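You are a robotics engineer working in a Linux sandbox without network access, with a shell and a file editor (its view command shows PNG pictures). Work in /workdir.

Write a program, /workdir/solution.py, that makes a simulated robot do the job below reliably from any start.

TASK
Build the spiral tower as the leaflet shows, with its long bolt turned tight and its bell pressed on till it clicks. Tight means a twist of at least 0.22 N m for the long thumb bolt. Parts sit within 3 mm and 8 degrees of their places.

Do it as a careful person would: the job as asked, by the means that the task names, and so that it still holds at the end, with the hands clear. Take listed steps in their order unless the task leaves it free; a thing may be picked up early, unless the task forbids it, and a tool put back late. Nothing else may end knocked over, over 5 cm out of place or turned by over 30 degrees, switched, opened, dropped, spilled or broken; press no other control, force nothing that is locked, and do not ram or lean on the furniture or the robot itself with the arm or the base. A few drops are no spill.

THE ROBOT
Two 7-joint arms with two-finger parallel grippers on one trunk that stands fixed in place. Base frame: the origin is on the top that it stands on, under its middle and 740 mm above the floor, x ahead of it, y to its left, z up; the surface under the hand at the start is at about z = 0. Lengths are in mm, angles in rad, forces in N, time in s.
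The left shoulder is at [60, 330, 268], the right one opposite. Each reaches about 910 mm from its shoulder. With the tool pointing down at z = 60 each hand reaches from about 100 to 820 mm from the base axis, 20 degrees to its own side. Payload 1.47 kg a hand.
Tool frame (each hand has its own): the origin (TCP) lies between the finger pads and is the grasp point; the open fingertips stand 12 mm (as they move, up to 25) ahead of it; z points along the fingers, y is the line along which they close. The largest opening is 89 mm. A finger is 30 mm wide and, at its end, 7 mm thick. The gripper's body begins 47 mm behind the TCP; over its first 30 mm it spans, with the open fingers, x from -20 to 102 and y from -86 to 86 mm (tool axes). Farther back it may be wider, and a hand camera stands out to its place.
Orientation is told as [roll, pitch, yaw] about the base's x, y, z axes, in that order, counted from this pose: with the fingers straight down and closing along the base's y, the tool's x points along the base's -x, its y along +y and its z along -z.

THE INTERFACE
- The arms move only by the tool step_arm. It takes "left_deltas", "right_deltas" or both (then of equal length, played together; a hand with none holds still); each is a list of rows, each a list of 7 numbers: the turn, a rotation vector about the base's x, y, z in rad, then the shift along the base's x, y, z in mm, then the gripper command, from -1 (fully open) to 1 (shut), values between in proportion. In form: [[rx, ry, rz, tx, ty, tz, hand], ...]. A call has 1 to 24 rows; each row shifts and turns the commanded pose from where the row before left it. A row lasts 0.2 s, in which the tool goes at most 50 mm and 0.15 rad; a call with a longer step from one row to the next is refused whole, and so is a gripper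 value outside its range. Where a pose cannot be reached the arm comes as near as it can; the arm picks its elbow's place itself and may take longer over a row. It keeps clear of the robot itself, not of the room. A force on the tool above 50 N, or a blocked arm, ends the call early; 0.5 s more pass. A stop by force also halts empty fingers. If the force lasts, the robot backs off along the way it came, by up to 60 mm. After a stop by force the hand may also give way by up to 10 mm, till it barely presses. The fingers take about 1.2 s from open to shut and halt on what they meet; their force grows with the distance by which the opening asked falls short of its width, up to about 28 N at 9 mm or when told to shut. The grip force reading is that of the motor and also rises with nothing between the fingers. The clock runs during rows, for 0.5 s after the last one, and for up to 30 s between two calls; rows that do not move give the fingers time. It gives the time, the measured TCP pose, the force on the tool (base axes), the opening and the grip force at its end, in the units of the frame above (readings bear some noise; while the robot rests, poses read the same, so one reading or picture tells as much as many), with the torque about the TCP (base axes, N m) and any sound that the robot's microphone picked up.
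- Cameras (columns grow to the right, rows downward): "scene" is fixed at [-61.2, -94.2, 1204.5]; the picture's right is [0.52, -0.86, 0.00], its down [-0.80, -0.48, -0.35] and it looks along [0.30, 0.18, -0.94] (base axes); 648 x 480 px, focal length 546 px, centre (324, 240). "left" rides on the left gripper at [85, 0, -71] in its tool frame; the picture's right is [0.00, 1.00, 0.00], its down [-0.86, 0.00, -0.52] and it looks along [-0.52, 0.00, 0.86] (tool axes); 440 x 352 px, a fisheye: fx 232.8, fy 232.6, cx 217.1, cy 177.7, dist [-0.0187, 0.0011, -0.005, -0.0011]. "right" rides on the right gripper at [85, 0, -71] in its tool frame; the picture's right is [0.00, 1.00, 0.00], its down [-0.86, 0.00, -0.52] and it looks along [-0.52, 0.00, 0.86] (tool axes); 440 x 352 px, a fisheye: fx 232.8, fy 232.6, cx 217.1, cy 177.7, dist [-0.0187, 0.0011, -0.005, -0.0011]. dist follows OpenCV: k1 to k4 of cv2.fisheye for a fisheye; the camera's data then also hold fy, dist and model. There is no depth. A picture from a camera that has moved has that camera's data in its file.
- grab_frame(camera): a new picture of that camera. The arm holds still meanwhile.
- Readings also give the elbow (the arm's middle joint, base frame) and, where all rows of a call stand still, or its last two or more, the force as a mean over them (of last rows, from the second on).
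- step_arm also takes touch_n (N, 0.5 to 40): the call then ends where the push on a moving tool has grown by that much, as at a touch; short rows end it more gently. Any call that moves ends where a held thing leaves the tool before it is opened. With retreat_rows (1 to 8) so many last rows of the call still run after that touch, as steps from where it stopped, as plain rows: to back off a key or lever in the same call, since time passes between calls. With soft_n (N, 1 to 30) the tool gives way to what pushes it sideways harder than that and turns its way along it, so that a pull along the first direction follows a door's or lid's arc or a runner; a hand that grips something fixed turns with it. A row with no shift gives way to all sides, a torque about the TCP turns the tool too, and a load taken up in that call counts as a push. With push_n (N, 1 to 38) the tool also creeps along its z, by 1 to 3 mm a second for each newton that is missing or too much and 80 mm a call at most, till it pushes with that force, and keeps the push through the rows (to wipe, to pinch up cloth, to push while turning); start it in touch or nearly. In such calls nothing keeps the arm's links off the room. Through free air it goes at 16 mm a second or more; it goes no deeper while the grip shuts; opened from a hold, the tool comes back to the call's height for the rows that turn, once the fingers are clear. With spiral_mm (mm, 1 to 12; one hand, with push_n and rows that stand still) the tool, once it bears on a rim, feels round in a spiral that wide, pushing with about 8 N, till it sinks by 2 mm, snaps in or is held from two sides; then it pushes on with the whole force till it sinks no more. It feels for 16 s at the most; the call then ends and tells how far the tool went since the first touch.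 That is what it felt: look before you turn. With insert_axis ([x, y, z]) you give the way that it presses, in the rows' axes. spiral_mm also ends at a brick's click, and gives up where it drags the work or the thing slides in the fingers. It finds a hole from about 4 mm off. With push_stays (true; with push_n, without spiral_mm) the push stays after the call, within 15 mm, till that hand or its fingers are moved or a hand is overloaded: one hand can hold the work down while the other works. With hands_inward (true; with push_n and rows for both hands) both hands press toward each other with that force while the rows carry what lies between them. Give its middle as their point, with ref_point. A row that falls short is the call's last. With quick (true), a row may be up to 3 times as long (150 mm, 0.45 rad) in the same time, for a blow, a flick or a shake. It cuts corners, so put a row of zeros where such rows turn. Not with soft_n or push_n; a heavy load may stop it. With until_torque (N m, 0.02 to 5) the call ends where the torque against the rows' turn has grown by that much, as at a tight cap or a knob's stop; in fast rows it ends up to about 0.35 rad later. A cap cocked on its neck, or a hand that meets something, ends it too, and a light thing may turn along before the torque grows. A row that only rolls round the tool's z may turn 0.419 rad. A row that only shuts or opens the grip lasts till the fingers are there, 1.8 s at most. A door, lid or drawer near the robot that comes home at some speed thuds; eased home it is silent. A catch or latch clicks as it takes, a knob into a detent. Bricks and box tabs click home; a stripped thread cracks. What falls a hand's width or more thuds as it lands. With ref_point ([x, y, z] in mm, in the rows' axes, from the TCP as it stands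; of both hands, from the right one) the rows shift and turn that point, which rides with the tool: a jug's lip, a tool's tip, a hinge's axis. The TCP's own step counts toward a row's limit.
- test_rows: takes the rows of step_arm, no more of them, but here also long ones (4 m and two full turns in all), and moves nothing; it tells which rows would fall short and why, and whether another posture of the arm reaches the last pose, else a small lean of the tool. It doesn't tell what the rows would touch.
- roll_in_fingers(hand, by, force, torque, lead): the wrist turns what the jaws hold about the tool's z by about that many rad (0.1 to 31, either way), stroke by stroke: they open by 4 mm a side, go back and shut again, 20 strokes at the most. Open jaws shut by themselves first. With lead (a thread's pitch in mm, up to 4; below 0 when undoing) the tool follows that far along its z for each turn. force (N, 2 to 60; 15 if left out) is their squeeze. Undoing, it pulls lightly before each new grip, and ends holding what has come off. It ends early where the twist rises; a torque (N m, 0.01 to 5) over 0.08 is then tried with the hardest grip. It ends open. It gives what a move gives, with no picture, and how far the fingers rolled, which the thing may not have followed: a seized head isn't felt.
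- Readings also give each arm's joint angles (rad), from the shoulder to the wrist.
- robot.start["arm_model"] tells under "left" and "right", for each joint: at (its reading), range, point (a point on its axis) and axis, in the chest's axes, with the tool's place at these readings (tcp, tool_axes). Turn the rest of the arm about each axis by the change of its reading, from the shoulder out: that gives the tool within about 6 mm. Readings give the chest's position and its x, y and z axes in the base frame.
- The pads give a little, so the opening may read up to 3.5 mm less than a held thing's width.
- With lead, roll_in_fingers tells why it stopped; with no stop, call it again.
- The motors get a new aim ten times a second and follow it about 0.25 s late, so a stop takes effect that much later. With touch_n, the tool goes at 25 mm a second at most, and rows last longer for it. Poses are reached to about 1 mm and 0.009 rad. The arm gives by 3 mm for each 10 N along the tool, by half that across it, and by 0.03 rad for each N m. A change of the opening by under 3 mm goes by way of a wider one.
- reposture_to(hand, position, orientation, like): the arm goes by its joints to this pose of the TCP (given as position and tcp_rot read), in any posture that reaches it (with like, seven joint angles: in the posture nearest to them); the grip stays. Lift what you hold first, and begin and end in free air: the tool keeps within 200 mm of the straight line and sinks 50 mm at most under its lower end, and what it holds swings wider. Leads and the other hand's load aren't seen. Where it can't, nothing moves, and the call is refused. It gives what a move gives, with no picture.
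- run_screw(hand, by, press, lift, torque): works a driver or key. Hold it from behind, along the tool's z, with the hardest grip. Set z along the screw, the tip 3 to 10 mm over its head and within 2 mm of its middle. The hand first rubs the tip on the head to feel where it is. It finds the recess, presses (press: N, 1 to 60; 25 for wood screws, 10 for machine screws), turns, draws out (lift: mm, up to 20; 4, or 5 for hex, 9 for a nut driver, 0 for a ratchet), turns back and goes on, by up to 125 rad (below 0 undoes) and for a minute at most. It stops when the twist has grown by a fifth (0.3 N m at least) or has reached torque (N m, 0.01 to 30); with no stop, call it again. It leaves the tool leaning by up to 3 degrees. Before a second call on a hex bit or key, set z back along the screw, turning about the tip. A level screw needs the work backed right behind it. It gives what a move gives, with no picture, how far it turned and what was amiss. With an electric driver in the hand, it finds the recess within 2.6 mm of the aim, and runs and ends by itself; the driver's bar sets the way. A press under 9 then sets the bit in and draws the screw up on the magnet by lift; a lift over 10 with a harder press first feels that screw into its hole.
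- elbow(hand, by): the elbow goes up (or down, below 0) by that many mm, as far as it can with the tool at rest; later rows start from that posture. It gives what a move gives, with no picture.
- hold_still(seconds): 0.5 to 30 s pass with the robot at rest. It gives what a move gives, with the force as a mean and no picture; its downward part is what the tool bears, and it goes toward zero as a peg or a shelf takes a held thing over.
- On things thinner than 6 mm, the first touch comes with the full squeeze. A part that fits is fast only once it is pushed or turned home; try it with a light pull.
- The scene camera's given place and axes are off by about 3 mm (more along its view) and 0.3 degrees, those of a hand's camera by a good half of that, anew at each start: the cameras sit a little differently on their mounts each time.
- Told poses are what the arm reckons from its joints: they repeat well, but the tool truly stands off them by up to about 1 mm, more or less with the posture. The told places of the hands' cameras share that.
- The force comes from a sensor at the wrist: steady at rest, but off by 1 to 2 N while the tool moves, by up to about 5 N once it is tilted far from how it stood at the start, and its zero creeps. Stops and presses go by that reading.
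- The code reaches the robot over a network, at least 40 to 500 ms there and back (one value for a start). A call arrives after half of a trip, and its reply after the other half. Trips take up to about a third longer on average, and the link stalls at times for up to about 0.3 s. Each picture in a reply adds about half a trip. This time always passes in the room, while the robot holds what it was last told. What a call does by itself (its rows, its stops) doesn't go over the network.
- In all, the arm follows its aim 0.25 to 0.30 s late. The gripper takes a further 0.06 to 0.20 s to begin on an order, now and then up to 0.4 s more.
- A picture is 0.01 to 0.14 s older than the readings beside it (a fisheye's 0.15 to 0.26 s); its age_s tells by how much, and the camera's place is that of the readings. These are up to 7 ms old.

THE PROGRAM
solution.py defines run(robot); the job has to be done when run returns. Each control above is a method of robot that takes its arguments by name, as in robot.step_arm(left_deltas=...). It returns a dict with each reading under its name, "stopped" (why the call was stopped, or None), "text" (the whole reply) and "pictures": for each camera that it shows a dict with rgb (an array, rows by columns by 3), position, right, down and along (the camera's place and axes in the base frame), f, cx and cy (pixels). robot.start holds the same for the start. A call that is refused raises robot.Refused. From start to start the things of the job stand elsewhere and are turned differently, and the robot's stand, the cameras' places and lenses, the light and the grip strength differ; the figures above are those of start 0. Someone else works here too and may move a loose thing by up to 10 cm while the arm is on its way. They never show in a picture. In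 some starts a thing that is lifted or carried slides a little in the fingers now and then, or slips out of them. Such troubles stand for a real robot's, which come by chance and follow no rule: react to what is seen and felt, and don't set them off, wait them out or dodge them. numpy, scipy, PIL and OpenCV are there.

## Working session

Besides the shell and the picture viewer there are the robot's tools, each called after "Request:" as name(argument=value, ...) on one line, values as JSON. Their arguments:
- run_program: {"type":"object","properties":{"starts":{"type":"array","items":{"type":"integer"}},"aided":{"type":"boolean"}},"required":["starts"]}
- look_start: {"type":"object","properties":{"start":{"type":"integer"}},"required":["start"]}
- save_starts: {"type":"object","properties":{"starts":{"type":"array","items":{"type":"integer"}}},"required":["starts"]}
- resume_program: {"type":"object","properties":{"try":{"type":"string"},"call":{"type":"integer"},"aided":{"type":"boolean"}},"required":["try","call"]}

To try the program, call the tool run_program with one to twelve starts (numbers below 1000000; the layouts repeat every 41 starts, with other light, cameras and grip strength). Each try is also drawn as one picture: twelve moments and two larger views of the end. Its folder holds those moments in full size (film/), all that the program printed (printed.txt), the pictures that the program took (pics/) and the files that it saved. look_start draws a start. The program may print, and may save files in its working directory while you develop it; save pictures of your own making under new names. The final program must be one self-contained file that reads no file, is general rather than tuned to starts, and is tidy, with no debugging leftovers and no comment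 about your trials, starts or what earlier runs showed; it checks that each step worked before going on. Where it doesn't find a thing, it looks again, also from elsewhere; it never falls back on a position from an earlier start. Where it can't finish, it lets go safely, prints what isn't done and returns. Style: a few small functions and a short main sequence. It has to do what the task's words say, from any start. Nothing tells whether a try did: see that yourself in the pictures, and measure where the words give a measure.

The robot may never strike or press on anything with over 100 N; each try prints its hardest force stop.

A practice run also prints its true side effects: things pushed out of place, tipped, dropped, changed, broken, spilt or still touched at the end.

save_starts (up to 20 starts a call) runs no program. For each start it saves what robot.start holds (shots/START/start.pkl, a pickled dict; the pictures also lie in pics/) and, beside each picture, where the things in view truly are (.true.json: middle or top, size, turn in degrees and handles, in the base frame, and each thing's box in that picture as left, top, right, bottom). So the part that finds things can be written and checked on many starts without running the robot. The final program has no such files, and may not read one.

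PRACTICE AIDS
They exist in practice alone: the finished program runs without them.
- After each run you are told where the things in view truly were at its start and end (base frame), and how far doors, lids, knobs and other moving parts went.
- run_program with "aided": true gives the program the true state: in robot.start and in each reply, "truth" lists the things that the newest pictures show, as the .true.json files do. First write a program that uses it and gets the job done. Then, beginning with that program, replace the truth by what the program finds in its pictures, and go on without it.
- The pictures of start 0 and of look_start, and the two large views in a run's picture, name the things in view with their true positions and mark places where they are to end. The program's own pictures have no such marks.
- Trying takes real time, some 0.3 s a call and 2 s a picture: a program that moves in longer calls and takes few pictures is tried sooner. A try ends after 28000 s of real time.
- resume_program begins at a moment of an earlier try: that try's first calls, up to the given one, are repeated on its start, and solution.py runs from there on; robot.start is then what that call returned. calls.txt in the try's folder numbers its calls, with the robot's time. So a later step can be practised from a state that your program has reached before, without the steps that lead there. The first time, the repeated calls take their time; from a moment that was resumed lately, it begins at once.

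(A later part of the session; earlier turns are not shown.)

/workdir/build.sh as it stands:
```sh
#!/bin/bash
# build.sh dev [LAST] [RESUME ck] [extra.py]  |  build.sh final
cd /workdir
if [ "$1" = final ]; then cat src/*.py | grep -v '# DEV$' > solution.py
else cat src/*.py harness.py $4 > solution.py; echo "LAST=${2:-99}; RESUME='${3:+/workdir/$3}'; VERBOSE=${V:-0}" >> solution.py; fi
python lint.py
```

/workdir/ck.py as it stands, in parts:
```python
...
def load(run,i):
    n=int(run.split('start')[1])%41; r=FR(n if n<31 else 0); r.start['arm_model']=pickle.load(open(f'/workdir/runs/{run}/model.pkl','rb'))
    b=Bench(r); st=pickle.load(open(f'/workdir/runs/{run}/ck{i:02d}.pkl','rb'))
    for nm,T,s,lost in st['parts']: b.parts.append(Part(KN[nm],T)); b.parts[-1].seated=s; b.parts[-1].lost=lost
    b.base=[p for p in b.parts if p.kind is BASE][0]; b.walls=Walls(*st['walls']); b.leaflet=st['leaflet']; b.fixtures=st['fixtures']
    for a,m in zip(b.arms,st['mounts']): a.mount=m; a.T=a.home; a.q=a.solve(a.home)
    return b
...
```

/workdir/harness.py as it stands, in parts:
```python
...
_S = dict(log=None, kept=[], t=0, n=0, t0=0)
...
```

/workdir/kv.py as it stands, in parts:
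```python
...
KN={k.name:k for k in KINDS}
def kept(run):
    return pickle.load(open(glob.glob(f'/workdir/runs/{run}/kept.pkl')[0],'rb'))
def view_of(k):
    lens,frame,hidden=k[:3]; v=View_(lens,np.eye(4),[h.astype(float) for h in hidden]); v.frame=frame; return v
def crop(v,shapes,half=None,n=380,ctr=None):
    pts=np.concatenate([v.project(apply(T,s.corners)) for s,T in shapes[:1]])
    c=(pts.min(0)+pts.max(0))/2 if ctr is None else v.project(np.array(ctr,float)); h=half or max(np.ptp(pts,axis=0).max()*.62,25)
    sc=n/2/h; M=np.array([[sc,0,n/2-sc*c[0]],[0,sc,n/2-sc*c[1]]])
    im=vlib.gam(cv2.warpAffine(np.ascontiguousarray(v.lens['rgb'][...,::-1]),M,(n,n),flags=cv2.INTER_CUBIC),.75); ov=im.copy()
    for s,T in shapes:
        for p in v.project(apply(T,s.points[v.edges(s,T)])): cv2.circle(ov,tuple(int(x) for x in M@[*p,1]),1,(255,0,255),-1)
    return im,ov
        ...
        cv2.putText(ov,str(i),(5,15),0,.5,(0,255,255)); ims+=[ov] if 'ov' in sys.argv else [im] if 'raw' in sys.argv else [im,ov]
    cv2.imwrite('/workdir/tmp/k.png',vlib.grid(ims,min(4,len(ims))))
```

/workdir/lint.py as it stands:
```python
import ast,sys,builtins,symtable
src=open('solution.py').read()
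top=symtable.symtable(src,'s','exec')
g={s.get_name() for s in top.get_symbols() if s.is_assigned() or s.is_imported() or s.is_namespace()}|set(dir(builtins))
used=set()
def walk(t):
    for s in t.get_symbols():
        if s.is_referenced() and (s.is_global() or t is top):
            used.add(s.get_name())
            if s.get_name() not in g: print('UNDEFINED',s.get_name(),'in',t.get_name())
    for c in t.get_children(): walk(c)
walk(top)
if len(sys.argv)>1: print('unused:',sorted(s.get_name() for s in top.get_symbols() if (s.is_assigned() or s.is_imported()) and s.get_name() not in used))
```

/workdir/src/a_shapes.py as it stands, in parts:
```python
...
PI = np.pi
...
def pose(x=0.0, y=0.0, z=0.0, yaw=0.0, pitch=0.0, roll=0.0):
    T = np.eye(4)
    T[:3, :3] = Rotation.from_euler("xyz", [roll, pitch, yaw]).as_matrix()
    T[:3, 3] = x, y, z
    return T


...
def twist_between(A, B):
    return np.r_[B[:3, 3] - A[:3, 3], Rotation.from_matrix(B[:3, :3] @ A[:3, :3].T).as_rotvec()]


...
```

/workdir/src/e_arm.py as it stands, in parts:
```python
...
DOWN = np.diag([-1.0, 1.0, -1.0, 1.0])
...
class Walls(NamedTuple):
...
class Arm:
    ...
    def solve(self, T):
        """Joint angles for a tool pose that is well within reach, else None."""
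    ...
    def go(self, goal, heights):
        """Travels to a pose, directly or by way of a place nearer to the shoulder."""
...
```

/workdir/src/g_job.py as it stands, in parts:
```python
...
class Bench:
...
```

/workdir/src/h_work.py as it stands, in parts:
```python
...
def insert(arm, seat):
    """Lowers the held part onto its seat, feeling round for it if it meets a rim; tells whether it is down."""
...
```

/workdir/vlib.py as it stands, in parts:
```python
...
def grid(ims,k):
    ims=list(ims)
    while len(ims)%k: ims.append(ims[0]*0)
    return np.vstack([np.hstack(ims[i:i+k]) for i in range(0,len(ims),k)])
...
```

Request:
run_program(starts=[0,1,3,5,7,8,9,17])

```text
start 0: the program ran to its end; ended at 387 s after 306 calls; force stops 0; side effects: none; picture: runs/017_start0/film.png
truly, at the start (base frame, mm): spiral tower base middle [236.0, 54.0, 14.0], turned 2.0 degrees; foot drum middle [446.0, 33.0, 15.0], turned 114.0 degrees; catch cup middle [177.0, -363.0, 8.0], turned -159.0 degrees; run-out chute middle [384.0, -149.0, 21.0], turned 174.0 degrees; spiral ramp middle [168.0, 222.0, 11.0], turned -31.0 degrees; spiral ramp middle [349.0, 421.0, 15.0], turned -1.0 degrees; spiral ramp middle [538.0, -342.0, 12.0], turned 100.0 degrees; spiral ramp middle [454.0, 285.0, 15.0], turned 1.0 degrees; spiral ramp middle [445.0, 426.0, 15.0], turned 4.0 degrees; spiral ramp middle [182.0, 453.0, 14.0], turned -115.0 degrees; spiral ramp middle [357.0, 279.0, 15.0], turned 0.0 degrees; funnel bracket middle [356.0, -210.0, 15.0], turned 82.0 degrees; brass collar middle [531.0, -256.0, 4.0], turned -66.0 degrees; ball funnel middle [376.0, -73.0, 16.0], turned 91.0 degrees; bell post middle [266.0, -105.0, 22.0], turned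 102.0 degrees; long thumb bolt middle [521.0, -474.0, 14.0], turned 12.0 degrees
truly, at the end (base frame, mm): spiral tower base middle [234.0, 54.0, 14.0], turned 2.0 degrees; foot drum middle [194.0, 65.0, 37.0], turned 62.0 degrees; catch cup middle [177.0, -363.0, 8.0], turned -159.0 degrees; run-out chute middle [384.0, -149.0, 21.0], turned 174.0 degrees; spiral ramp middle [168.0, 222.0, 11.0], turned -31.0 degrees; spiral ramp middle [349.0, 421.0, 15.0], turned -1.0 degrees; spiral ramp middle [538.0, -342.0, 12.0], turned 100.0 degrees; spiral ramp middle [454.0, 285.0, 15.0], turned 1.0 degrees; spiral ramp middle [445.0, 426.0, 15.0], turned 4.0 degrees; spiral ramp middle [182.0, 453.0, 14.0], turned -115.0 degrees; spiral ramp middle [357.0, 279.0, 15.0], turned 0.0 degrees; funnel bracket middle [356.0, -210.0, 15.0], turned 82.0 degrees; brass collar middle [531.0, -256.0, 4.0], turned -66.0 degrees; ball funnel middle [376.0, -73.0, 16.0], turned 91.0 degrees; bell post middle [266.0, -105.0, 22.0], turned 102.0 degrees; long thumb bolt middle [521.0, -474.0, 14.0], turned 12.0 degrees
FAILED step 1 Trouble('there is no clear way')

start 1: the program ran to its end; ended at 888 s after 532 calls; force stops 0; side effects: none; picture: runs/017_start1/film.png
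truly, at the start (base frame, mm): spiral tower base middle [345.0, -194.0, 14.0], turned 98.0 degrees; foot drum middle [121.0, -576.0, 15.0], turned 169.0 degrees; catch cup middle [302.0, -595.0, 12.0], turned -94.0 degrees; run-out chute middle [181.0, -427.0, 17.0], turned -129.0 degrees; spiral ramp middle [176.0, 36.0, 11.0], turned -61.0 degrees; spiral ramp middle [366.0, 172.0, 15.0], turned -4.0 degrees; spiral ramp middle [361.0, -429.0, 15.0], turned 99.0 degrees; spiral ramp middle [551.0, 76.0, 12.0], turned 62.0 degrees; spiral ramp middle [491.0, 191.0, 15.0], turned -86.0 degrees; spiral ramp middle [269.0, 171.0, 15.0], turned 0.0 degrees; spiral ramp middle [357.0, 25.0, 15.0], turned 122.0 degrees; funnel bracket middle [267.0, -741.0, 11.0], turned -48.0 degrees; brass collar middle [487.0, -320.0, 4.0], turned 168.0 degrees; ball funnel middle [175.0, -142.0, 16.0], turned 162.0 degrees; bell post middle [543.0, -485.0, 22.0], turned 116.0 degrees; long thumb bolt middle [513.0, -680.0, 9.0], turned 166.0 degrees
truly, at the end (base frame, mm): spiral tower base middle [345.0, -194.0, 14.0], turned 98.0 degrees; catch cup middle [369.0, -130.0, 30.0], turned -11.0 degrees; run-out chute middle [378.0, -194.0, 39.0], turned 97.0 degrees; spiral ramp middle [341.0, -253.0, 105.0], turned 98.0 degrees; spiral ramp middle [336.0, -218.0, 93.0], turned -82.0 degrees; spiral ramp middle [341.0, -253.0, 81.0], turned 98.0 degrees; spiral ramp middle [336.0, -218.0, 69.0], turned -82.0 degrees; spiral ramp middle [341.0, -253.0, 129.0], turned 98.0 degrees; spiral ramp middle [336.0, -218.0, 117.0], turned -82.0 degrees; spiral ramp middle [341.0, -253.0, 57.0], turned 98.0 degrees; funnel bracket middle [321.0, -249.0, 141.0], turned 98.0 degrees;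 brass collar middle [338.0, -236.0, 156.0], turned -164.0 degrees; ball funnel middle [175.0, -142.0, 16.0], turned 162.0 degrees; bell post middle [584.0, -499.0, 7.0], turned 72.0 degrees; long thumb bolt middle [338.0, -235.0, 99.0], turned -55.0 degrees; brass bell middle [423.0, -486.0, 27.0], turned -31.0 degrees
FAILED step 14 Trouble('no grip suits the bell post')

start 3: the program ran to its end; ended at 582 s after 370 calls; force stops 0; side effects: none; picture: runs/017_start3/film.png
truly, at the start (base frame, mm): spiral tower base middle [316.0, -228.0, 14.0], turned -87.0 degrees; foot drum middle [177.0, -333.0, 15.0], turned 27.0 degrees; catch cup middle [418.0, -689.0, 8.0], turned 172.0 degrees; run-out chute middle [314.0, -577.0, 21.0], turned -168.0 degrees; spiral ramp middle [229.0, -40.0, 16.0], turned 80.0 degrees; spiral ramp middle [326.0, 156.0, 15.0], turned 5.0 degrees; spiral ramp middle [271.0, -670.0, 14.0], turned -43.0 degrees; spiral ramp middle [557.0, 107.0, 11.0], turned -1.0 degrees; spiral ramp middle [422.0, 170.0, 15.0], turned 10.0 degrees; spiral ramp middle [157.0, 199.0, 14.0], turned 152.0 degrees; spiral ramp middle [412.0, 4.0, 15.0], turned -88.0 degrees; funnel bracket middle [406.0, -577.0, 15.0], turned -10.0 degrees; brass collar middle [544.0, -735.0, 4.0], turned -130.0 degrees; ball funnel middle [353.0, -439.0, 20.0], turned -46.0 degrees; bell post middle [580.0, -487.0, 22.0], turned -8.0 degrees; long thumb bolt middle [412.0, -362.0, 13.0], turned 150.0 degrees
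truly, at the end (base frame, mm): spiral tower base middle [314.0, -226.0, 14.0], turned -87.0 degrees; catch cup middle [286.0, -288.0, 30.0], turned 155.0 degrees; run-out chute middle [282.0, -223.0, 39.0], turned -87.0 degrees; spiral ramp middle [324.0, -168.0, 57.0], turned -87.0 degrees; spiral ramp middle [326.0, -204.0, 69.0], turned 94.0 degrees; spiral ramp middle [272.0, -670.0, 14.0], turned -44.0 degrees; spiral ramp middle [621.0, 87.0, 11.0], turned -6.0 degrees; spiral ramp middle [422.0, 170.0, 15.0], turned 10.0 degrees; spiral ramp middle [156.0, 199.0, 14.0], turned 152.0 degrees; spiral ramp middle [324.0, -169.0, 81.0], turned -86.0 degrees; funnel bracket middle [406.0, -577.0, 15.0], turned -10.0 degrees; brass collar middle [544.0, -735.0, 4.0], turned -130.0 degrees; ball funnel middle [353.0, -438.0, 20.0], turned -46.0 degrees; bell post middle [580.0, -487.0, 22.0], turned -8.0 degrees; long thumb bolt middle [412.0, -362.0, 13.0], turned 150.0 degrees; brass bell middle [458.0, -199.0, 14.0], turned 135.0 degrees
FAILED step 6 Trouble('no grip suits the white ramp')

start 5: the program ran to its end; ended at 1062 s after 534 calls; force stops 0; side effects: none; picture: runs/017_start5/film.png
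truly, at the start (base frame, mm): spiral tower base middle [320.0, -205.0, 14.0], turned -90.0 degrees; foot drum middle [197.0, -304.0, 15.0], turned 67.0 degrees; catch cup middle [281.0, -580.0, 12.0], turned -139.0 degrees; run-out chute middle [397.0, -735.0, 17.0], turned -43.0 degrees; spiral ramp middle [234.0, 100.0, 15.0], turned 79.0 degrees; spiral ramp middle [348.0, 193.0, 15.0], turned -4.0 degrees; spiral ramp middle [354.0, -433.0, 15.0], turned -113.0 degrees; spiral ramp middle [443.0, 38.0, 15.0], turned -174.0 degrees; spiral ramp middle [526.0, 231.0, 13.0], turned 64.0 degrees; spiral ramp middle [234.0, 279.0, 14.0], turned 144.0 degrees; spiral ramp middle [349.0, 50.0, 15.0], turned -3.0 degrees; funnel bracket middle [569.0, -667.0, 11.0], turned -47.0 degrees; brass collar middle [166.0, -535.0, 4.0], turned -136.0 degrees; ball funnel middle [399.0, -545.0, 20.0], turned 51.0 degrees; bell post middle [351.0, -350.0, 22.0], turned 89.0 degrees; long thumb bolt middle [133.0, -609.0, 9.0], turned 36.0 degrees
truly, at the end (base frame, mm): spiral tower base middle [313.0, -203.0, 14.0], turned -90.0 degrees; foot drum middle [326.0, -163.0, 37.0], turned 30.0 degrees; catch cup middle [281.0, -263.0, 30.0], turned -157.0 degrees; run-out chute middle [383.0, -57.0, 17.0], turned 5.0 degrees; spiral ramp middle [234.0, 100.0, 15.0], turned 79.0 degrees; spiral ramp middle [348.0, 193.0, 15.0], turned -4.0 degrees; spiral ramp middle [354.0, -433.0, 15.0], turned -113.0 degrees; spiral ramp middle [443.0, 38.0, 15.0], turned -174.0 degrees; spiral ramp middle [526.0, 231.0, 13.0], turned 64.0 degrees; spiral ramp middle [234.0, 279.0, 14.0], turned 144.0 degrees; spiral ramp middle [349.0, 50.0, 15.0], turned -3.0 degrees; funnel bracket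 middle [569.0, -667.0, 11.0], turned -47.0 degrees; brass collar middle [166.0, -535.0, 4.0], turned -136.0 degrees; ball funnel middle [399.0, -545.0, 20.0], turned 51.0 degrees; bell post middle [351.0, -350.0, 22.0], turned 89.0 degrees; long thumb bolt middle [133.0, -609.0, 9.0], turned 36.0 degrees
FAILED step 2 Trouble('the chute does not go in')

start 7: the program ran to its end; ended at 375 s after 212 calls; force stops 0; side effects: none; picture: runs/017_start7/film.png
truly, at the start (base frame, mm): spiral tower base middle [243.0, 134.0, 14.0], turned 8.0 degrees; foot drum middle [284.0, -141.0, 19.0], turned -121.0 degrees; catch cup middle [381.0, -403.0, 8.0], turned 86.0 degrees; run-out chute middle [198.0, -34.0, 17.0], turned 127.0 degrees; spiral ramp middle [442.0, 129.0, 11.0], turned -167.0 degrees; spiral ramp middle [366.0, 472.0, 15.0], turned -4.0 degrees; spiral ramp middle [365.0, -137.0, 15.0], turned 3.0 degrees; spiral ramp middle [463.0, 330.0, 15.0], turned -2.0 degrees; spiral ramp middle [463.0, 471.0, 15.0], turned 1.0 degrees; spiral ramp middle [155.0, 506.0, 11.0], turned -26.0 degrees; spiral ramp middle [295.0, 317.0, 15.0], turned -130.0 degrees; funnel bracket middle [405.0, -267.0, 15.0], turned -169.0 degrees; brass collar middle [480.0, -202.0, 8.0], turned -59.0 degrees; ball funnel middle [325.0, -239.0, 20.0], turned -87.0 degrees; bell post middle [486.0, -6.0, 22.0], turned -15.0 degrees; long thumb bolt middle [539.0, -299.0, 13.0], turned 65.0 degrees
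truly, at the end (base frame, mm): spiral tower base middle [243.0, 134.0, 14.0], turned 8.0 degrees; foot drum middle [201.0, 141.0, 37.0], turned -112.0 degrees; catch cup middle [307.0, 110.0, 30.0], turned 168.0 degrees; run-out chute middle [243.0, 101.0, 39.0], turned 8.0 degrees; spiral ramp middle [442.0, 129.0, 11.0], turned -167.0 degrees; spiral ramp middle [366.0, 472.0, 15.0], turned -4.0 degrees; spiral ramp middle [365.0, -137.0, 15.0], turned 3.0 degrees; spiral ramp middle [463.0, 330.0, 15.0], turned -2.0 degrees; spiral ramp middle [463.0, 471.0, 15.0], turned 1.0 degrees; spiral ramp middle [155.0, 506.0, 11.0], turned -26.0 degrees; spiral ramp middle [257.0, 287.0, 17.0], turned -67.0 degrees; funnel bracket middle [405.0, -267.0, 15.0], turned -169.0 degrees; brass collar middle [480.0, -202.0, 8.0], turned -59.0 degrees; ball funnel middle [325.0, -239.0, 20.0], turned -87.0 degrees; bell post middle [486.0, -6.0, 22.0], turned -15.0 degrees; long thumb bolt middle [539.0, -299.0, 13.0], turned 65.0 degrees
FAILED step 3 Trouble('no grip suits the green ramp')

start 8: the program ran to its end; ended at 1126 s after 589 calls; force stops 0; side effects: none; picture: runs/017_start8/film.png
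truly, at the start (base frame, mm): spiral tower base middle [166.0, -9.0, 14.0], turned 74.0 degrees; foot drum middle [180.0, -311.0, 15.0], turned 93.0 degrees; catch cup middle [439.0, -554.0, 8.0], turned 110.0 degrees; run-out chute middle [441.0, -428.0, 21.0], turned -93.0 degrees; spiral ramp middle [259.0, 223.0, 15.0], turned 7.0 degrees; spiral ramp middle [344.0, 375.0, 15.0], turned 1.0 degrees; spiral ramp middle [365.0, -237.0, 15.0], turned 3.0 degrees; spiral ramp middle [452.0, 240.0, 15.0], turned 3.0 degrees; spiral ramp middle [471.0, 445.0, 16.0], turned -138.0 degrees; spiral ramp middle [247.0, 365.0, 15.0], turned 5.0 degrees; spiral ramp middle [355.0, 233.0, 15.0], turned 2.0 degrees; funnel bracket middle [271.0, -297.0, 15.0], turned 28.0 degrees; brass collar middle [251.0, -415.0, 8.0], turned 33.0 degrees; ball funnel middle [470.0, -271.0, 20.0], turned 133.0 degrees; bell post middle [431.0, -61.0, 22.0], turned -58.0 degrees; long thumb bolt middle [507.0, -419.0, 13.0], turned -36.0 degrees
truly, at the end (base frame, mm): spiral tower base middle [166.0, -10.0, 14.0], turned 75.0 degrees; foot drum middle [143.0, -45.0, 37.0], turned -165.0 degrees; catch cup middle [213.0, 39.0, 30.0], turned 94.0 degrees; run-out chute middle [196.0, -23.0, 39.0], turned 75.0 degrees; spiral ramp middle [138.0, -63.0, 57.0], turned 75.0 degrees; spiral ramp middle [148.0, -28.0, 117.0], turned -105.0 degrees; spiral ramp middle [138.0, -63.0, 81.0], turned 75.0 degrees; spiral ramp middle [147.0, -29.0, 69.0], turned -105.0 degrees; spiral ramp middle [138.0, -62.0, 129.0], turned 74.0 degrees; spiral ramp middle [147.0, -29.0, 93.0], turned -105.0 degrees; spiral ramp middle [138.0, -63.0, 105.0], turned 75.0 degrees; funnel bracket middle [122.0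, -50.0, 141.0], turned 74.0 degrees; brass collar middle [143.0, -45.0, 156.0], turned 63.0 degrees; ball funnel middle [470.0, -271.0, 20.0], turned 133.0 degrees; bell post middle [213.0, 39.0, 36.0], turned -31.0 degrees; long thumb bolt middle [143.0, -45.0, 99.0], turned 174.0 degrees
FAILED step 15 Trouble('no grip suits the funnel')

start 9: the program ran to its end; ended at 199 s after 99 calls; force stops 0; side effects: none; picture: runs/017_start9/film.png
truly, at the start (base frame, mm): spiral tower base middle [227.0, -43.0, 14.0], turned 4.0 degrees; foot drum middle [484.0, -114.0, 15.0], turned 26.0 degrees; catch cup middle [172.0, -513.0, 8.0], turned -89.0 degrees; run-out chute middle [425.0, -485.0, 21.0], turned -9.0 degrees; spiral ramp middle [183.0, 159.0, 11.0], turned -54.0 degrees; spiral ramp middle [366.0, 322.0, 15.0], turned -4.0 degrees; spiral ramp middle [334.0, -271.0, 15.0], turned -99.0 degrees; spiral ramp middle [463.0, 180.0, 15.0], turned -2.0 degrees; spiral ramp middle [463.0, 321.0, 15.0], turned 1.0 degrees; spiral ramp middle [209.0, 391.0, 13.0], turned -140.0 degrees; spiral ramp middle [338.0, 169.0, 15.0], turned 144.0 degrees; funnel bracket middle [193.0, -221.0, 11.0], turned -155.0 degrees; brass collar middle [201.0, -345.0, 4.0], turned 126.0 degrees; ball funnel middle [483.0, -421.0, 20.0], turned -97.0 degrees; bell post middle [364.0, -561.0, 22.0], turned 44.0 degrees; long thumb bolt middle [537.0, -561.0, 9.0], turned -67.0 degrees
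truly, at the end (base frame, mm): spiral tower base middle [227.0, -43.0, 14.0], turned 4.0 degrees; foot drum middle [464.0, -23.0, 15.0], turned 32.0 degrees; catch cup middle [172.0, -513.0, 8.0], turned -89.0 degrees; run-out chute middle [425.0, -485.0, 21.0], turned -9.0 degrees; spiral ramp middle [183.0, 159.0, 11.0], turned -54.0 degrees; spiral ramp middle [366.0, 322.0, 15.0], turned -4.0 degrees; spiral ramp middle [334.0, -271.0, 15.0], turned -99.0 degrees; spiral ramp middle [463.0, 180.0, 15.0], turned -2.0 degrees; spiral ramp middle [463.0, 321.0, 15.0], turned 1.0 degrees; spiral ramp middle [209.0, 391.0, 13.0], turned -140.0 degrees; spiral ramp middle [338.0, 169.0, 15.0], turned 144.0 degrees; funnel bracket middle [193.0, -221.0, 11.0], turned -155.0 degrees; brass collar middle [201.0, -345.0, 4.0], turned 126.0 degrees; ball funnel middle [483.0, -421.0, 20.0], turned -97.0 degrees; bell post middle [364.0, -561.0, 22.0], turned 44.0 degrees; long thumb bolt middle [537.0, -561.0, 9.0], turned -67.0 degrees
FAILED step 0 Trouble('no grip suits the foot drum')

start 17: the program ran to its end; ended at 578 s after 391 calls; force stops 0; side effects: spiral deck is still touched; picture: runs/017_start17/film.png
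truly, at the start (base frame, mm): spiral tower base middle [320.0, -55.0, 14.0], turned -90.0 degrees; foot drum middle [178.0, -13.0, 15.0], turned -37.0 degrees; catch cup middle [268.0, -540.0, 8.0], turned -41.0 degrees; run-out chute middle [487.0, -530.0, 17.0], turned 16.0 degrees; spiral ramp middle [269.0, 178.0, 15.0], turned 2.0 degrees; spiral ramp middle [366.0, 322.0, 15.0], turned -4.0 degrees; spiral ramp middle [345.0, -400.0, 15.0], turned -119.0 degrees; spiral ramp middle [463.0, 180.0, 15.0], turned -2.0 degrees; spiral ramp middle [636.0, 299.0, 11.0], turned 25.0 degrees; spiral ramp middle [176.0, 310.0, 11.0], turned 16.0 degrees; spiral ramp middle [366.0, 180.0, 15.0], turned -3.0 degrees; funnel bracket middle [150.0, -264.0, 11.0], turned 82.0 degrees; brass collar middle [430.0, -592.0, 4.0], turned 78.0 degrees; ball funnel middle [465.0, 27.0, 16.0], turned 104.0 degrees; bell post middle [433.0, -131.0, 22.0], turned -174.0 degrees; long thumb bolt middle [543.0, -302.0, 13.0], turned -42.0 degrees
truly, at the end (base frame, mm): spiral tower base middle [320.0, -55.0, 14.0], turned -90.0 degrees; catch cup middle [288.0, -115.0, 30.0], turned 49.0 degrees; run-out chute middle [288.0, -51.0, 39.0], turned -91.0 degrees; spiral ramp middle [332.0, 2.0, 57.0], turned -89.0 degrees; spiral ramp middle [333.0, -33.0, 93.0], turned 91.0 degrees; spiral ramp middle [332.0, 2.0, 105.0], turned -87.0 degrees; spiral ramp middle [333.0, -33.0, 69.0], turned 91.0 degrees; spiral ramp middle [331.0, 2.0, 129.0], turned -83.0 degrees; spiral ramp middle [334.0, -33.0, 117.0], turned 95.0 degrees; spiral ramp middle [333.0, 2.0, 81.0], turned -89.0 degrees; funnel bracket middle [151.0, -263.0, 9.0], turned 80.0 degrees; brass collar middle [430.0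, -592.0, 4.0], turned 78.0 degrees; ball funnel middle [465.0, 27.0, 16.0], turned 104.0 degrees; bell post middle [433.0, -131.0, 22.0], turned -174.0 degrees; long thumb bolt middle [543.0, -302.0, 13.0], turned -42.0 degrees; brass bell middle [643.0, -336.0, 14.0], turned -87.0 degrees
FAILED step 10 Trouble("stopped in row 2 (right hand): the force on the tool changed by as much as was asked; the commanded pose now lies on the row's line, as far along as the tool got")
```

```bash
cd /workdir; cat > tr <<'E'
#!/bin/bash
# tr RUN : troubles per start
for d in runs/$1*; do echo "-- ${d#runs/}"; awk '/=== step/{s=$5} /TROUBLE|REFUSED|refound|heard|left the tool|spiral/{ $2=""; m=substr($0,index($0,$3),95); if(m!=last) print "  s" s, $1, m; last=m}' $d/log.txt | grep -v -e '> .*left the tool' -e 'heard: snap' | head -${N:-12}; done
E
chmod +x tr; N=9 ./tr 017
```

```text
-- 017_start0
  s0 77 spiral [-1.86 -0.38 -0.47 -0.01 0.01 -0.01]
  s1 82 REFUSED reposture_to it found no way there; nothing moved
  s1 111 TROUBLE there is no clear way
  s1 113 REFUSED reposture_to it found no way there; nothing moved
  s1 127 TROUBLE there is no clear way
  s1 129 REFUSED reposture_to it found no way there; nothing moved
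  s1 143 TROUBLE there is no clear way
  s1 145 REFUSED reposture_to it found no way there; nothing moved
  s1 159 TROUBLE there is no clear way
-- 017_start1
  s12 444 > reposture_to ['head pan, tilt: [-0.415, 1.07]', 'stopped (right hand): the held thing left th
  s12 444 TROUBLE stopped (right hand): the held thing left the tool; the commanded pose is now the measu
  s14 500 refound bell post [ 564.7 -492.01 6.6 ] [ 0.95 -0.31 -0. ]
  s14 500 TROUBLE no grip suits the bell post
-- 017_start17
  s0 82 spiral [-0.39 -0.28 4.48 0.03 -0.04 0.01]
  s0 88 spiral [ 0.23 0.02 0.95 0.04 -0.04 0.03]
  s10 383 TROUBLE stopped in row 3 (right hand): the force on the tool changed by as much as was asked; t
-- 017_start3
  s0 59 REFUSED reposture_to it found no way there; nothing moved
  s0 79 TROUBLE there is no clear way
  s0 131 spiral [-2.83 2.41 0.01 -0.01 0.03 0.01]
  s6 303 refound white ramp [641.13 84.77 -0. ] [ 0. -0. 1.]
  s6 311 TROUBLE no grip suits the white ramp
-- 017_start5
  s2 212 spiral [ 1.89 -1.92 3.93 0. -0.01 -0.02]
  s2 222 spiral [ 1.82 -1.87 3.54 0. -0. 0.01]
  s2 229 spiral [ 0.18 -1.75 3.5 0. -0.01 -0.02]
  s2 231 TROUBLE the chute does not go in
  s2 266 spiral [-0.89 2.3 3.33 0. 0.02 -0.02]
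  s2 272 spiral [ 0.16 3.15 3.92 -0.02 -0.04 -0. ]
  s2 278 spiral [ 0.54 -0.66 3.8 0. 0.02 0.02]
  s2 279 TROUBLE the chute does not go in
  s2 317 spiral [-2.35 5.41 3.55 -0.05 -0.02 0. ]
-- 017_start7
  s1 95 TROUBLE the fingers met something at the catch cup
  s1 104 refound catch cup [ 306.37 -404.22 -0.01] [-0. -0. 1.]
  s3 174 > reposture_to ['head pan, tilt: [0.178, 1.077]', 'stopped (right hand): the held thing left th
  s3 174 TROUBLE stopped (right hand): the held thing left the tool; the commanded pose is now the measu
  s3 182 refound green ramp [264.18 271.57 22.81] [-0.07 -0.08 -0.99]
  s3 182 TROUBLE no grip suits the green ramp
-- 017_start8
  s0 96 spiral [ 0.9 -0.69 0.17 0. -0. -0.01]
  s2 199 spiral [ 0.13 1.24 -0.51 -0. 0. 0. ]
  s10 410 REFUSED reposture_to it found no way there; nothing moved
  s15 576 TROUBLE no grip suits the funnel
-- 017_start9
  s0 65 refound foot drum [462.44 -23.74 29.9 ] [ 0. 0. -1.]
  s0 65 TROUBLE no grip suits the foot drum
```

```bash
cd /workdir; grep -v -e '^  File' -e '^    ' runs/017_start0/log.txt | sed -n '/=== step 1 /,$p' | cut -c1-170 | head -8; echo; grep -v -e '^  File' -e '^    ' runs/017_start3/log.txt | sed -n '/=== step 0 /,$p' | cut -c1-170 | head -6;  grep -B3 -A2 REFUSED runs/017_start8/log.txt | cut -c1-170 | head -8; echo; W=170 ./lg 017_start17 | sed -n '/=== step 10/,$p' | head -12; W=130 ./lg 017_start17 | sed -n '/=== step 3/,/=== step 10/p' | grep -e ' aim' -e 'after' -e 'in hand' | cut -d' ' -f3-
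```

```text
81 146/220 === step 1 catch cup
81 146/227 plan right 4.35 False [ 0.    0.   28.51] [-0.5  -0.29 -0.82] [408.  -0.   0.]
82 150/231 REFUSED reposture_to it found no way there; nothing moved
83 152/233 REFUSED reposture_to it found no way there; nothing moved
84 154/234 REFUSED reposture_to it found no way there; nothing moved
85 155/236 REFUSED reposture_to it found no way there; nothing moved
86 158/238 REFUSED reposture_to it found no way there; nothing moved
87 159/240 REFUSED reposture_to it found no way there; nothing moved

59 94/247 === step 0 foot drum
59 94/251 plan right 5.34 False [ 1.25  1.25 46.9 ] [-0.41 -0.41 -0.82] [324.     0.     3.97]
59 94/265 REFUSED reposture_to it found no way there; nothing moved
60 128/267 REFUSED reposture_to it found no way there; nothing moved
61 131/269 REFUSED reposture_to it found no way there; nothing moved
62 133/271 REFUSED reposture_to it found no way there; nothing moved
409 554/839 after [0.66 0.54 0.36 0.24] [-1.74 -0.95  0.23  0.    0.01 -0.  ] #61
409 554/839 === step 10 funnel bracket
409 554/840 plan left 2.06 True [ 0.    0.   32.42] [ 0. -0. -1.] [143.3  -44.95 130.05]
410 557/842 REFUSED reposture_to it found no way there; nothing moved
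415 565/852 locate funnel bracket [0.75 0.72] [ 289.18 -309.15    4.01] [ 0.43 -0.22  0.01  0.    0.    0.01] #62
415 565/852 plan left 1.38 True [-0.   -0.   32.42] [ 0. -0. -1.] [143.3  -44.95 130.05]

364 534/759 === step 10 funnel bracket
364 534/760 plan right 3.71 False [ 1.9  -7.11 30.78] [-0.11  0.41 -0.91] [445.06 -79.27   0.  ]
369 544/773 locate funnel bracket [0.68 0.65] [ 170.57 -255.92   -0.  ] [ 0.07 -0.02 -0.   -0.    0.    0.  ] #55
369 544/774 plan right 3.03 False [ 1.9  -7.11 30.78] [-0.11  0.41 -0.91] [445.18 -79.23   0.  ]
374 553/783 down None [ 0.41  0.87 -0.68  0.   -0.    0.  ] [-0.2 -0.2 -0.7]
377 556/788 gripped 34.0 0.59 [-1.06  0.26 -0.11 -0.    0.01  0.  ] #56
382 562/805 in hand 33.5 0.16 [ 0.22  0.03  5.52  0.02  0.01 -0.  ] #57
383 566/810 TROUBLE stopped in row 3 (right hand): the force on the tool changed by as much as was asked; the commanded pose now lies on the row's line, as far along as t
390 575/828 in hand 33.5 0.09 [-0.    0.08 -1.36 -0.02  0.01  0.  ] #58
391 578/833 Traceback (most recent call last):
<run_path>.Trouble: stopped in row 3 (right hand): the force on the tool changed by as much as was asked; the commanded pose now lies on the row's line, as far along as t

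in hand 74.0 0.62 [ 0.04  0.09  0.14  0.   -0.01 -0.02] #19
aim 0.41 292 [ 0.46 -0.33 -0.25] #20
after [0.66 0.65 0.45 0.33] [-0.07  0.3   0.24  0.01  0.01  0.  ] #21
in hand 74.0 0.62 [0.81 0.27 0.48 0.01 0.   0.01] #24
aim 0.63 697 [-0.5  -0.14  0.88] #25
after [0.68 0.68 0.45 0.25] [ 0.77 -0.05  1.37  0.01 -0.01 -0.  ] #26
in hand 21.9 0.55 [-0.16 -0.13  0.85 -0.    0.01 -0.  ] #29
aim 0.67 742 [ 0.07 -0.67  1.17] #30
after [0.61 0.61 0.41 0.23] [ 0.18 -0.34  0.37  0.    0.01  0.01] #31
in hand 21.9 0.58 [-0.1   0.45 -0.17 -0.    0.    0.  ] #34
aim 0.59 541 [-0.12 -0.6   0.46] #35
after [0.62 0.64 0.42 0.3 ] [ 0.77  0.02  0.17 -0.   -0.   -0.01] #36
in hand 74.0 0.68 [-0.28  0.15  0.09  0.01 -0.   -0.  ] #39
aim 0.35 174 [ 0.09 -0.61  0.35] #40
after [0.68 0.68 0.46 0.29] [ 0.88  1.08  0.03  0.02 -0.01  0.01] #41
in hand 74.0 0.11 [ 0.22 -0.08  1.66  0.01 -0.    0.01] #44
in hand 21.9 0.53 [-0.08  0.28  0.08  0.    0.    0.01] #47
aim 0.62 560 [ 0.42  0.34 -0.62] #48
after [0.64 0.63 0.42 0.28] [ 1.26 -0.79  0.39 -0.   -0.01 -0.01] #49
in hand 73.7 0.62 [-0.06  0.29  0.7   0.   -0.   -0.01] #52
aim 0.41 162 [-0.36  0.04  0.24] #53
after [0.63 0.63 0.41 0.25] [ 0.48 -0.14  1.16 -0.   -0.01  0.01] #54
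```

```bash
cd /workdir; cat > tmp/t7.py <<'E'
import sys; sys.path.insert(0,'/workdir')
from kv import *
ims=[]
for a in sys.argv[1:]:
    run,idx=a.split(':'); K=kept(run)
    for i in idx.split(','):
        raw=i.endswith('r'); i=int(i.rstrip('r')); im=crop(view_of(K[i]),[(KN[K[i][3]].shape,K[i][4])],n=330)[0 if raw else 1]
        cv2.putText(im,f'{run[-2:]}:{i}',(5,15),0,.5,(0,255,255)); ims.append(im)
cv2.imwrite('/workdir/tmp/k.png',vlib.grid(ims,4))
E
cp tmp/t7.py kk.py; OMP_NUM_THREADS=1 python kk.py 017_start17:43,44,56,57 017_start7:-5,-4r,-3r,-2r
```

```text
(no output)
```

View /workdir/tmp/k.png

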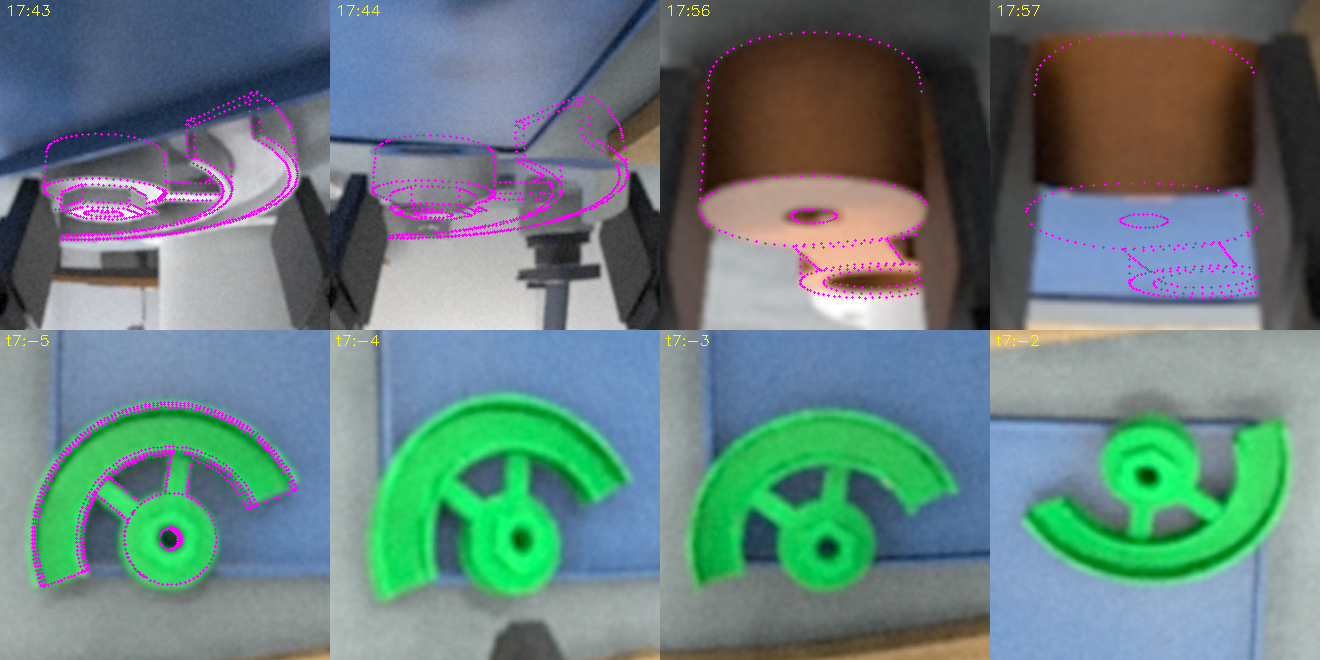

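```bash
cd /workdir; cat > tmp/x1.py <<'E'

def run(robot):
    _S['log'] = open('log.txt', 'w'); b = Bench(robot); L, R = b.arms; out = []
    b.walls = Walls(-800, 800, 700); b.fixtures = []
    b.go(R, pose(360, -330, 200, PI / 2) @ DOWN)
    for cam in (0, 1.57, 2.6):
        b.go(R, pose(360, -330, 200, PI + cam) @ DOWN)
        for z in (30, 100):
            for tilt in (0, 15, 25, 35, 45, 60):
                for r in (100, 120, 140, 160, 180, 200, 220):
                    T = pose(60 + r, -330, z, 0, np.radians(tilt)) @ pose(yaw=PI + cam) @ DOWN
                    tw = twist_between(R.T, T)
                    t = robot.test_rows(right_deltas=[[*map(float, tw[3:]), *map(float, tw[:3]), -1.0]])
                    out.append((cam, z, tilt, r, R.solve(T), t['text'], {k: v for k, v in t.items() if k != 'text'}))
    pickle.dump(out, open('out.pkl', 'wb'))
E
./build.sh dev 99 "" tmp/x1.py
```

```text
(no output)
```

Request:
run_program(starts=[1])

```text
start 1: the program ran to its end; ended at 45 s after 257 calls; force stops 0; side effects: none; picture: runs/018_start1/film.png
truly, at the start (base frame, mm): spiral tower base middle [345.0, -194.0, 14.0], turned 98.0 degrees; foot drum middle [121.0, -576.0, 15.0], turned 169.0 degrees; catch cup middle [302.0, -595.0, 12.0], turned -94.0 degrees; run-out chute middle [181.0, -427.0, 17.0], turned -129.0 degrees; spiral ramp middle [176.0, 36.0, 11.0], turned -61.0 degrees; spiral ramp middle [366.0, 172.0, 15.0], turned -4.0 degrees; spiral ramp middle [361.0, -429.0, 15.0], turned 99.0 degrees; spiral ramp middle [551.0, 76.0, 12.0], turned 62.0 degrees; spiral ramp middle [491.0, 191.0, 15.0], turned -86.0 degrees; spiral ramp middle [269.0, 171.0, 15.0], turned 0.0 degrees; spiral ramp middle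 [357.0, 25.0, 15.0], turned 122.0 degrees; funnel bracket middle [267.0, -741.0, 11.0], turned -48.0 degrees; brass collar middle [487.0, -320.0, 4.0], turned 168.0 degrees; ball funnel middle [175.0, -142.0, 16.0], turned 162.0 degrees; bell post middle [543.0, -485.0, 22.0], turned 116.0 degrees; long thumb bolt middle [513.0, -680.0, 9.0], turned 166.0 degrees
truly, at the end (base frame, mm): spiral tower base middle [345.0, -194.0, 14.0], turned 98.0 degrees; foot drum middle [121.0, -576.0, 15.0], turned 169.0 degrees; catch cup middle [302.0, -595.0, 12.0], turned -94.0 degrees; run-out chute middle [181.0, -427.0, 17.0], turned -129.0 degrees; spiral ramp middle [176.0, 36.0, 11.0], turned -61.0 degrees; spiral ramp middle [366.0, 172.0, 15.0], turned -4.0 degrees; spiral ramp middle [361.0, -429.0, 15.0], turned 99.0 degrees; spiral ramp middle [551.0, 76.0, 12.0], turned 62.0 degrees; spiral ramp middle [491.0, 191.0, 15.0], turned -86.0 degrees; spiral ramp middle [269.0, 171.0, 15.0], turned 0.0 degrees; spiral ramp middle [357.0, 25.0, 15.0], turned 122.0 degrees; funnel bracket middle [267.0, -741.0, 11.0], turned -48.0 degrees; brass collar middle [487.0, -320.0, 4.0], turned 168.0 degrees; ball funnel middle [175.0, -142.0, 16.0], turned 162.0 degrees; bell post middle [543.0, -485.0, 22.0], turned 116.0 degrees; long thumb bolt middle [513.0, -680.0, 9.0], turned 166.0 degrees
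```

```bash
cd /workdir; python - <<'E'
import pickle,re,collections
O=pickle.load(open('runs/018_start1/out.pkl','rb'))
print(O[0][5][:600],O[0][6]); print(O[6][5][:300],O[6][6])
c=collections.Counter(re.sub(r'-?[\d.]+','#',o[5]) for o in O); keys=[k for k,_ in c.most_common()]
for i,k in enumerate(keys): print(chr(97+i),c[k],k[:330].replace('\n',' | '))
for cam in (0,1.57,2.6):
  for z in (30,100):
    print(cam,z,'  '.join('%d:'%t+''.join((str.upper if o[4] is not None else str.lower)(chr(97+keys.index(re.sub(r'-?[\d.]+','#',o[5])))) for o in O if o[:3]==(cam,z,t)) for t in (0,15,25,35,45,60)))
E
```

```text
right hand would fall short: row 1 (row 1: joint 2, 4 at its end (1 is at the shoulder); short by 73.0 mm and 0.0 rad; no clear posture reaches the last pose from here; it does with the tool turned by [-0.367, 0.367, 0.0] rad about the base axes) {'stopped': None, 'right hand would fall short': 'row 1 (row 1: joint 2, 4 at its end (1 is at the shoulder); short by 73.0 mm and 0.0 rad; no clear posture reaches the last pose from here; it does with the tool turned by [-0.367, 0.367, 0.0] rad about the base axes)', 'pictures': {}}
every row is in reach {'stopped': None, 'every row is in reach': '', 'pictures': {}}
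a 204 every row is in reach
b 20 right hand would fall short: row # (row #: the arm would meet the robot's body; short by # mm and # rad; no clear posture reaches the last pose from here; it does with the tool turned by [#, #, #] rad about the base axes)
c 14 right hand would fall short: row # (row #: the arm would meet the robot's body; short by # mm and # rad; no clear posture reaches the last pose from here)
d 4 right hand would fall short: row # (row #: joint #, # at its end (# is at the shoulder); short by # mm and # rad; no clear posture reaches the last pose from here; it does with the tool turned by [#, #, #] rad about the base axes)
e 3 right hand would fall short: row # (row #: joint # at its end (# is at the shoulder); short by # mm and # rad; no clear posture reaches the last pose from here; it does with the tool turned by [#, #, #] rad about the base axes)
f 2 right hand would fall short: row # (row #: joint #, # at its end (# is at the shoulder); short by # mm and # rad; another posture of the arm reaches the last pose)
g 2 right hand would fall short: row # (row #: joint # at its end (# is at the shoulder); short by # mm and # rad; no clear posture reaches the last pose from here)
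h 1 right hand would fall short: row # (row #: joint # at its end (# is at the shoulder); short by # mm and # rad; another posture of the arm reaches the last pose)
i 1 right hand would fall short: row # (row #: joint #, # at its end (# is at the shoulder); short by # mm and # rad; no clear posture reaches the last pose from here)
j 1 right hand would fall short: row # (row #: the arm would meet the robot's body; short by # mm and # rad; another posture of the arm reaches the last pose)
0 30 0:ddhfaaa  15:baaaAAA  25:aaAAAAA  35:AAAAAAA  45:AAAAAAA  60:AAAAAAA
0 100 0:dfaaaaA  15:aaaAAAA  25:aAAAAAA  35:AAAAAAA  45:AAAAAAA  60:AAAAAAA
1.57 30 0:cgebaaa  15:cgbaAAA  25:ccAAAAA  35:CBAAAAA  45:CBAAAAA  60:BAAAAAA
1.57 100 0:ccbaaaA  15:cbaAAAA  25:cBAAAAA  35:CBAAAAA  45:BAAAAAA  60:BAAAAAA
2.6 30 0:idejaaa  15:cbaaAAA  25:caAAAAA  35:BAAAAAA  45:BAAAAAA  60:BAAAAAA
2.6 100 0:cbeaaaA  15:baaAAAA  25:bAAAAAA  35:BAAAAAA  45:AAAAAAA  60:AAAAAAA
```

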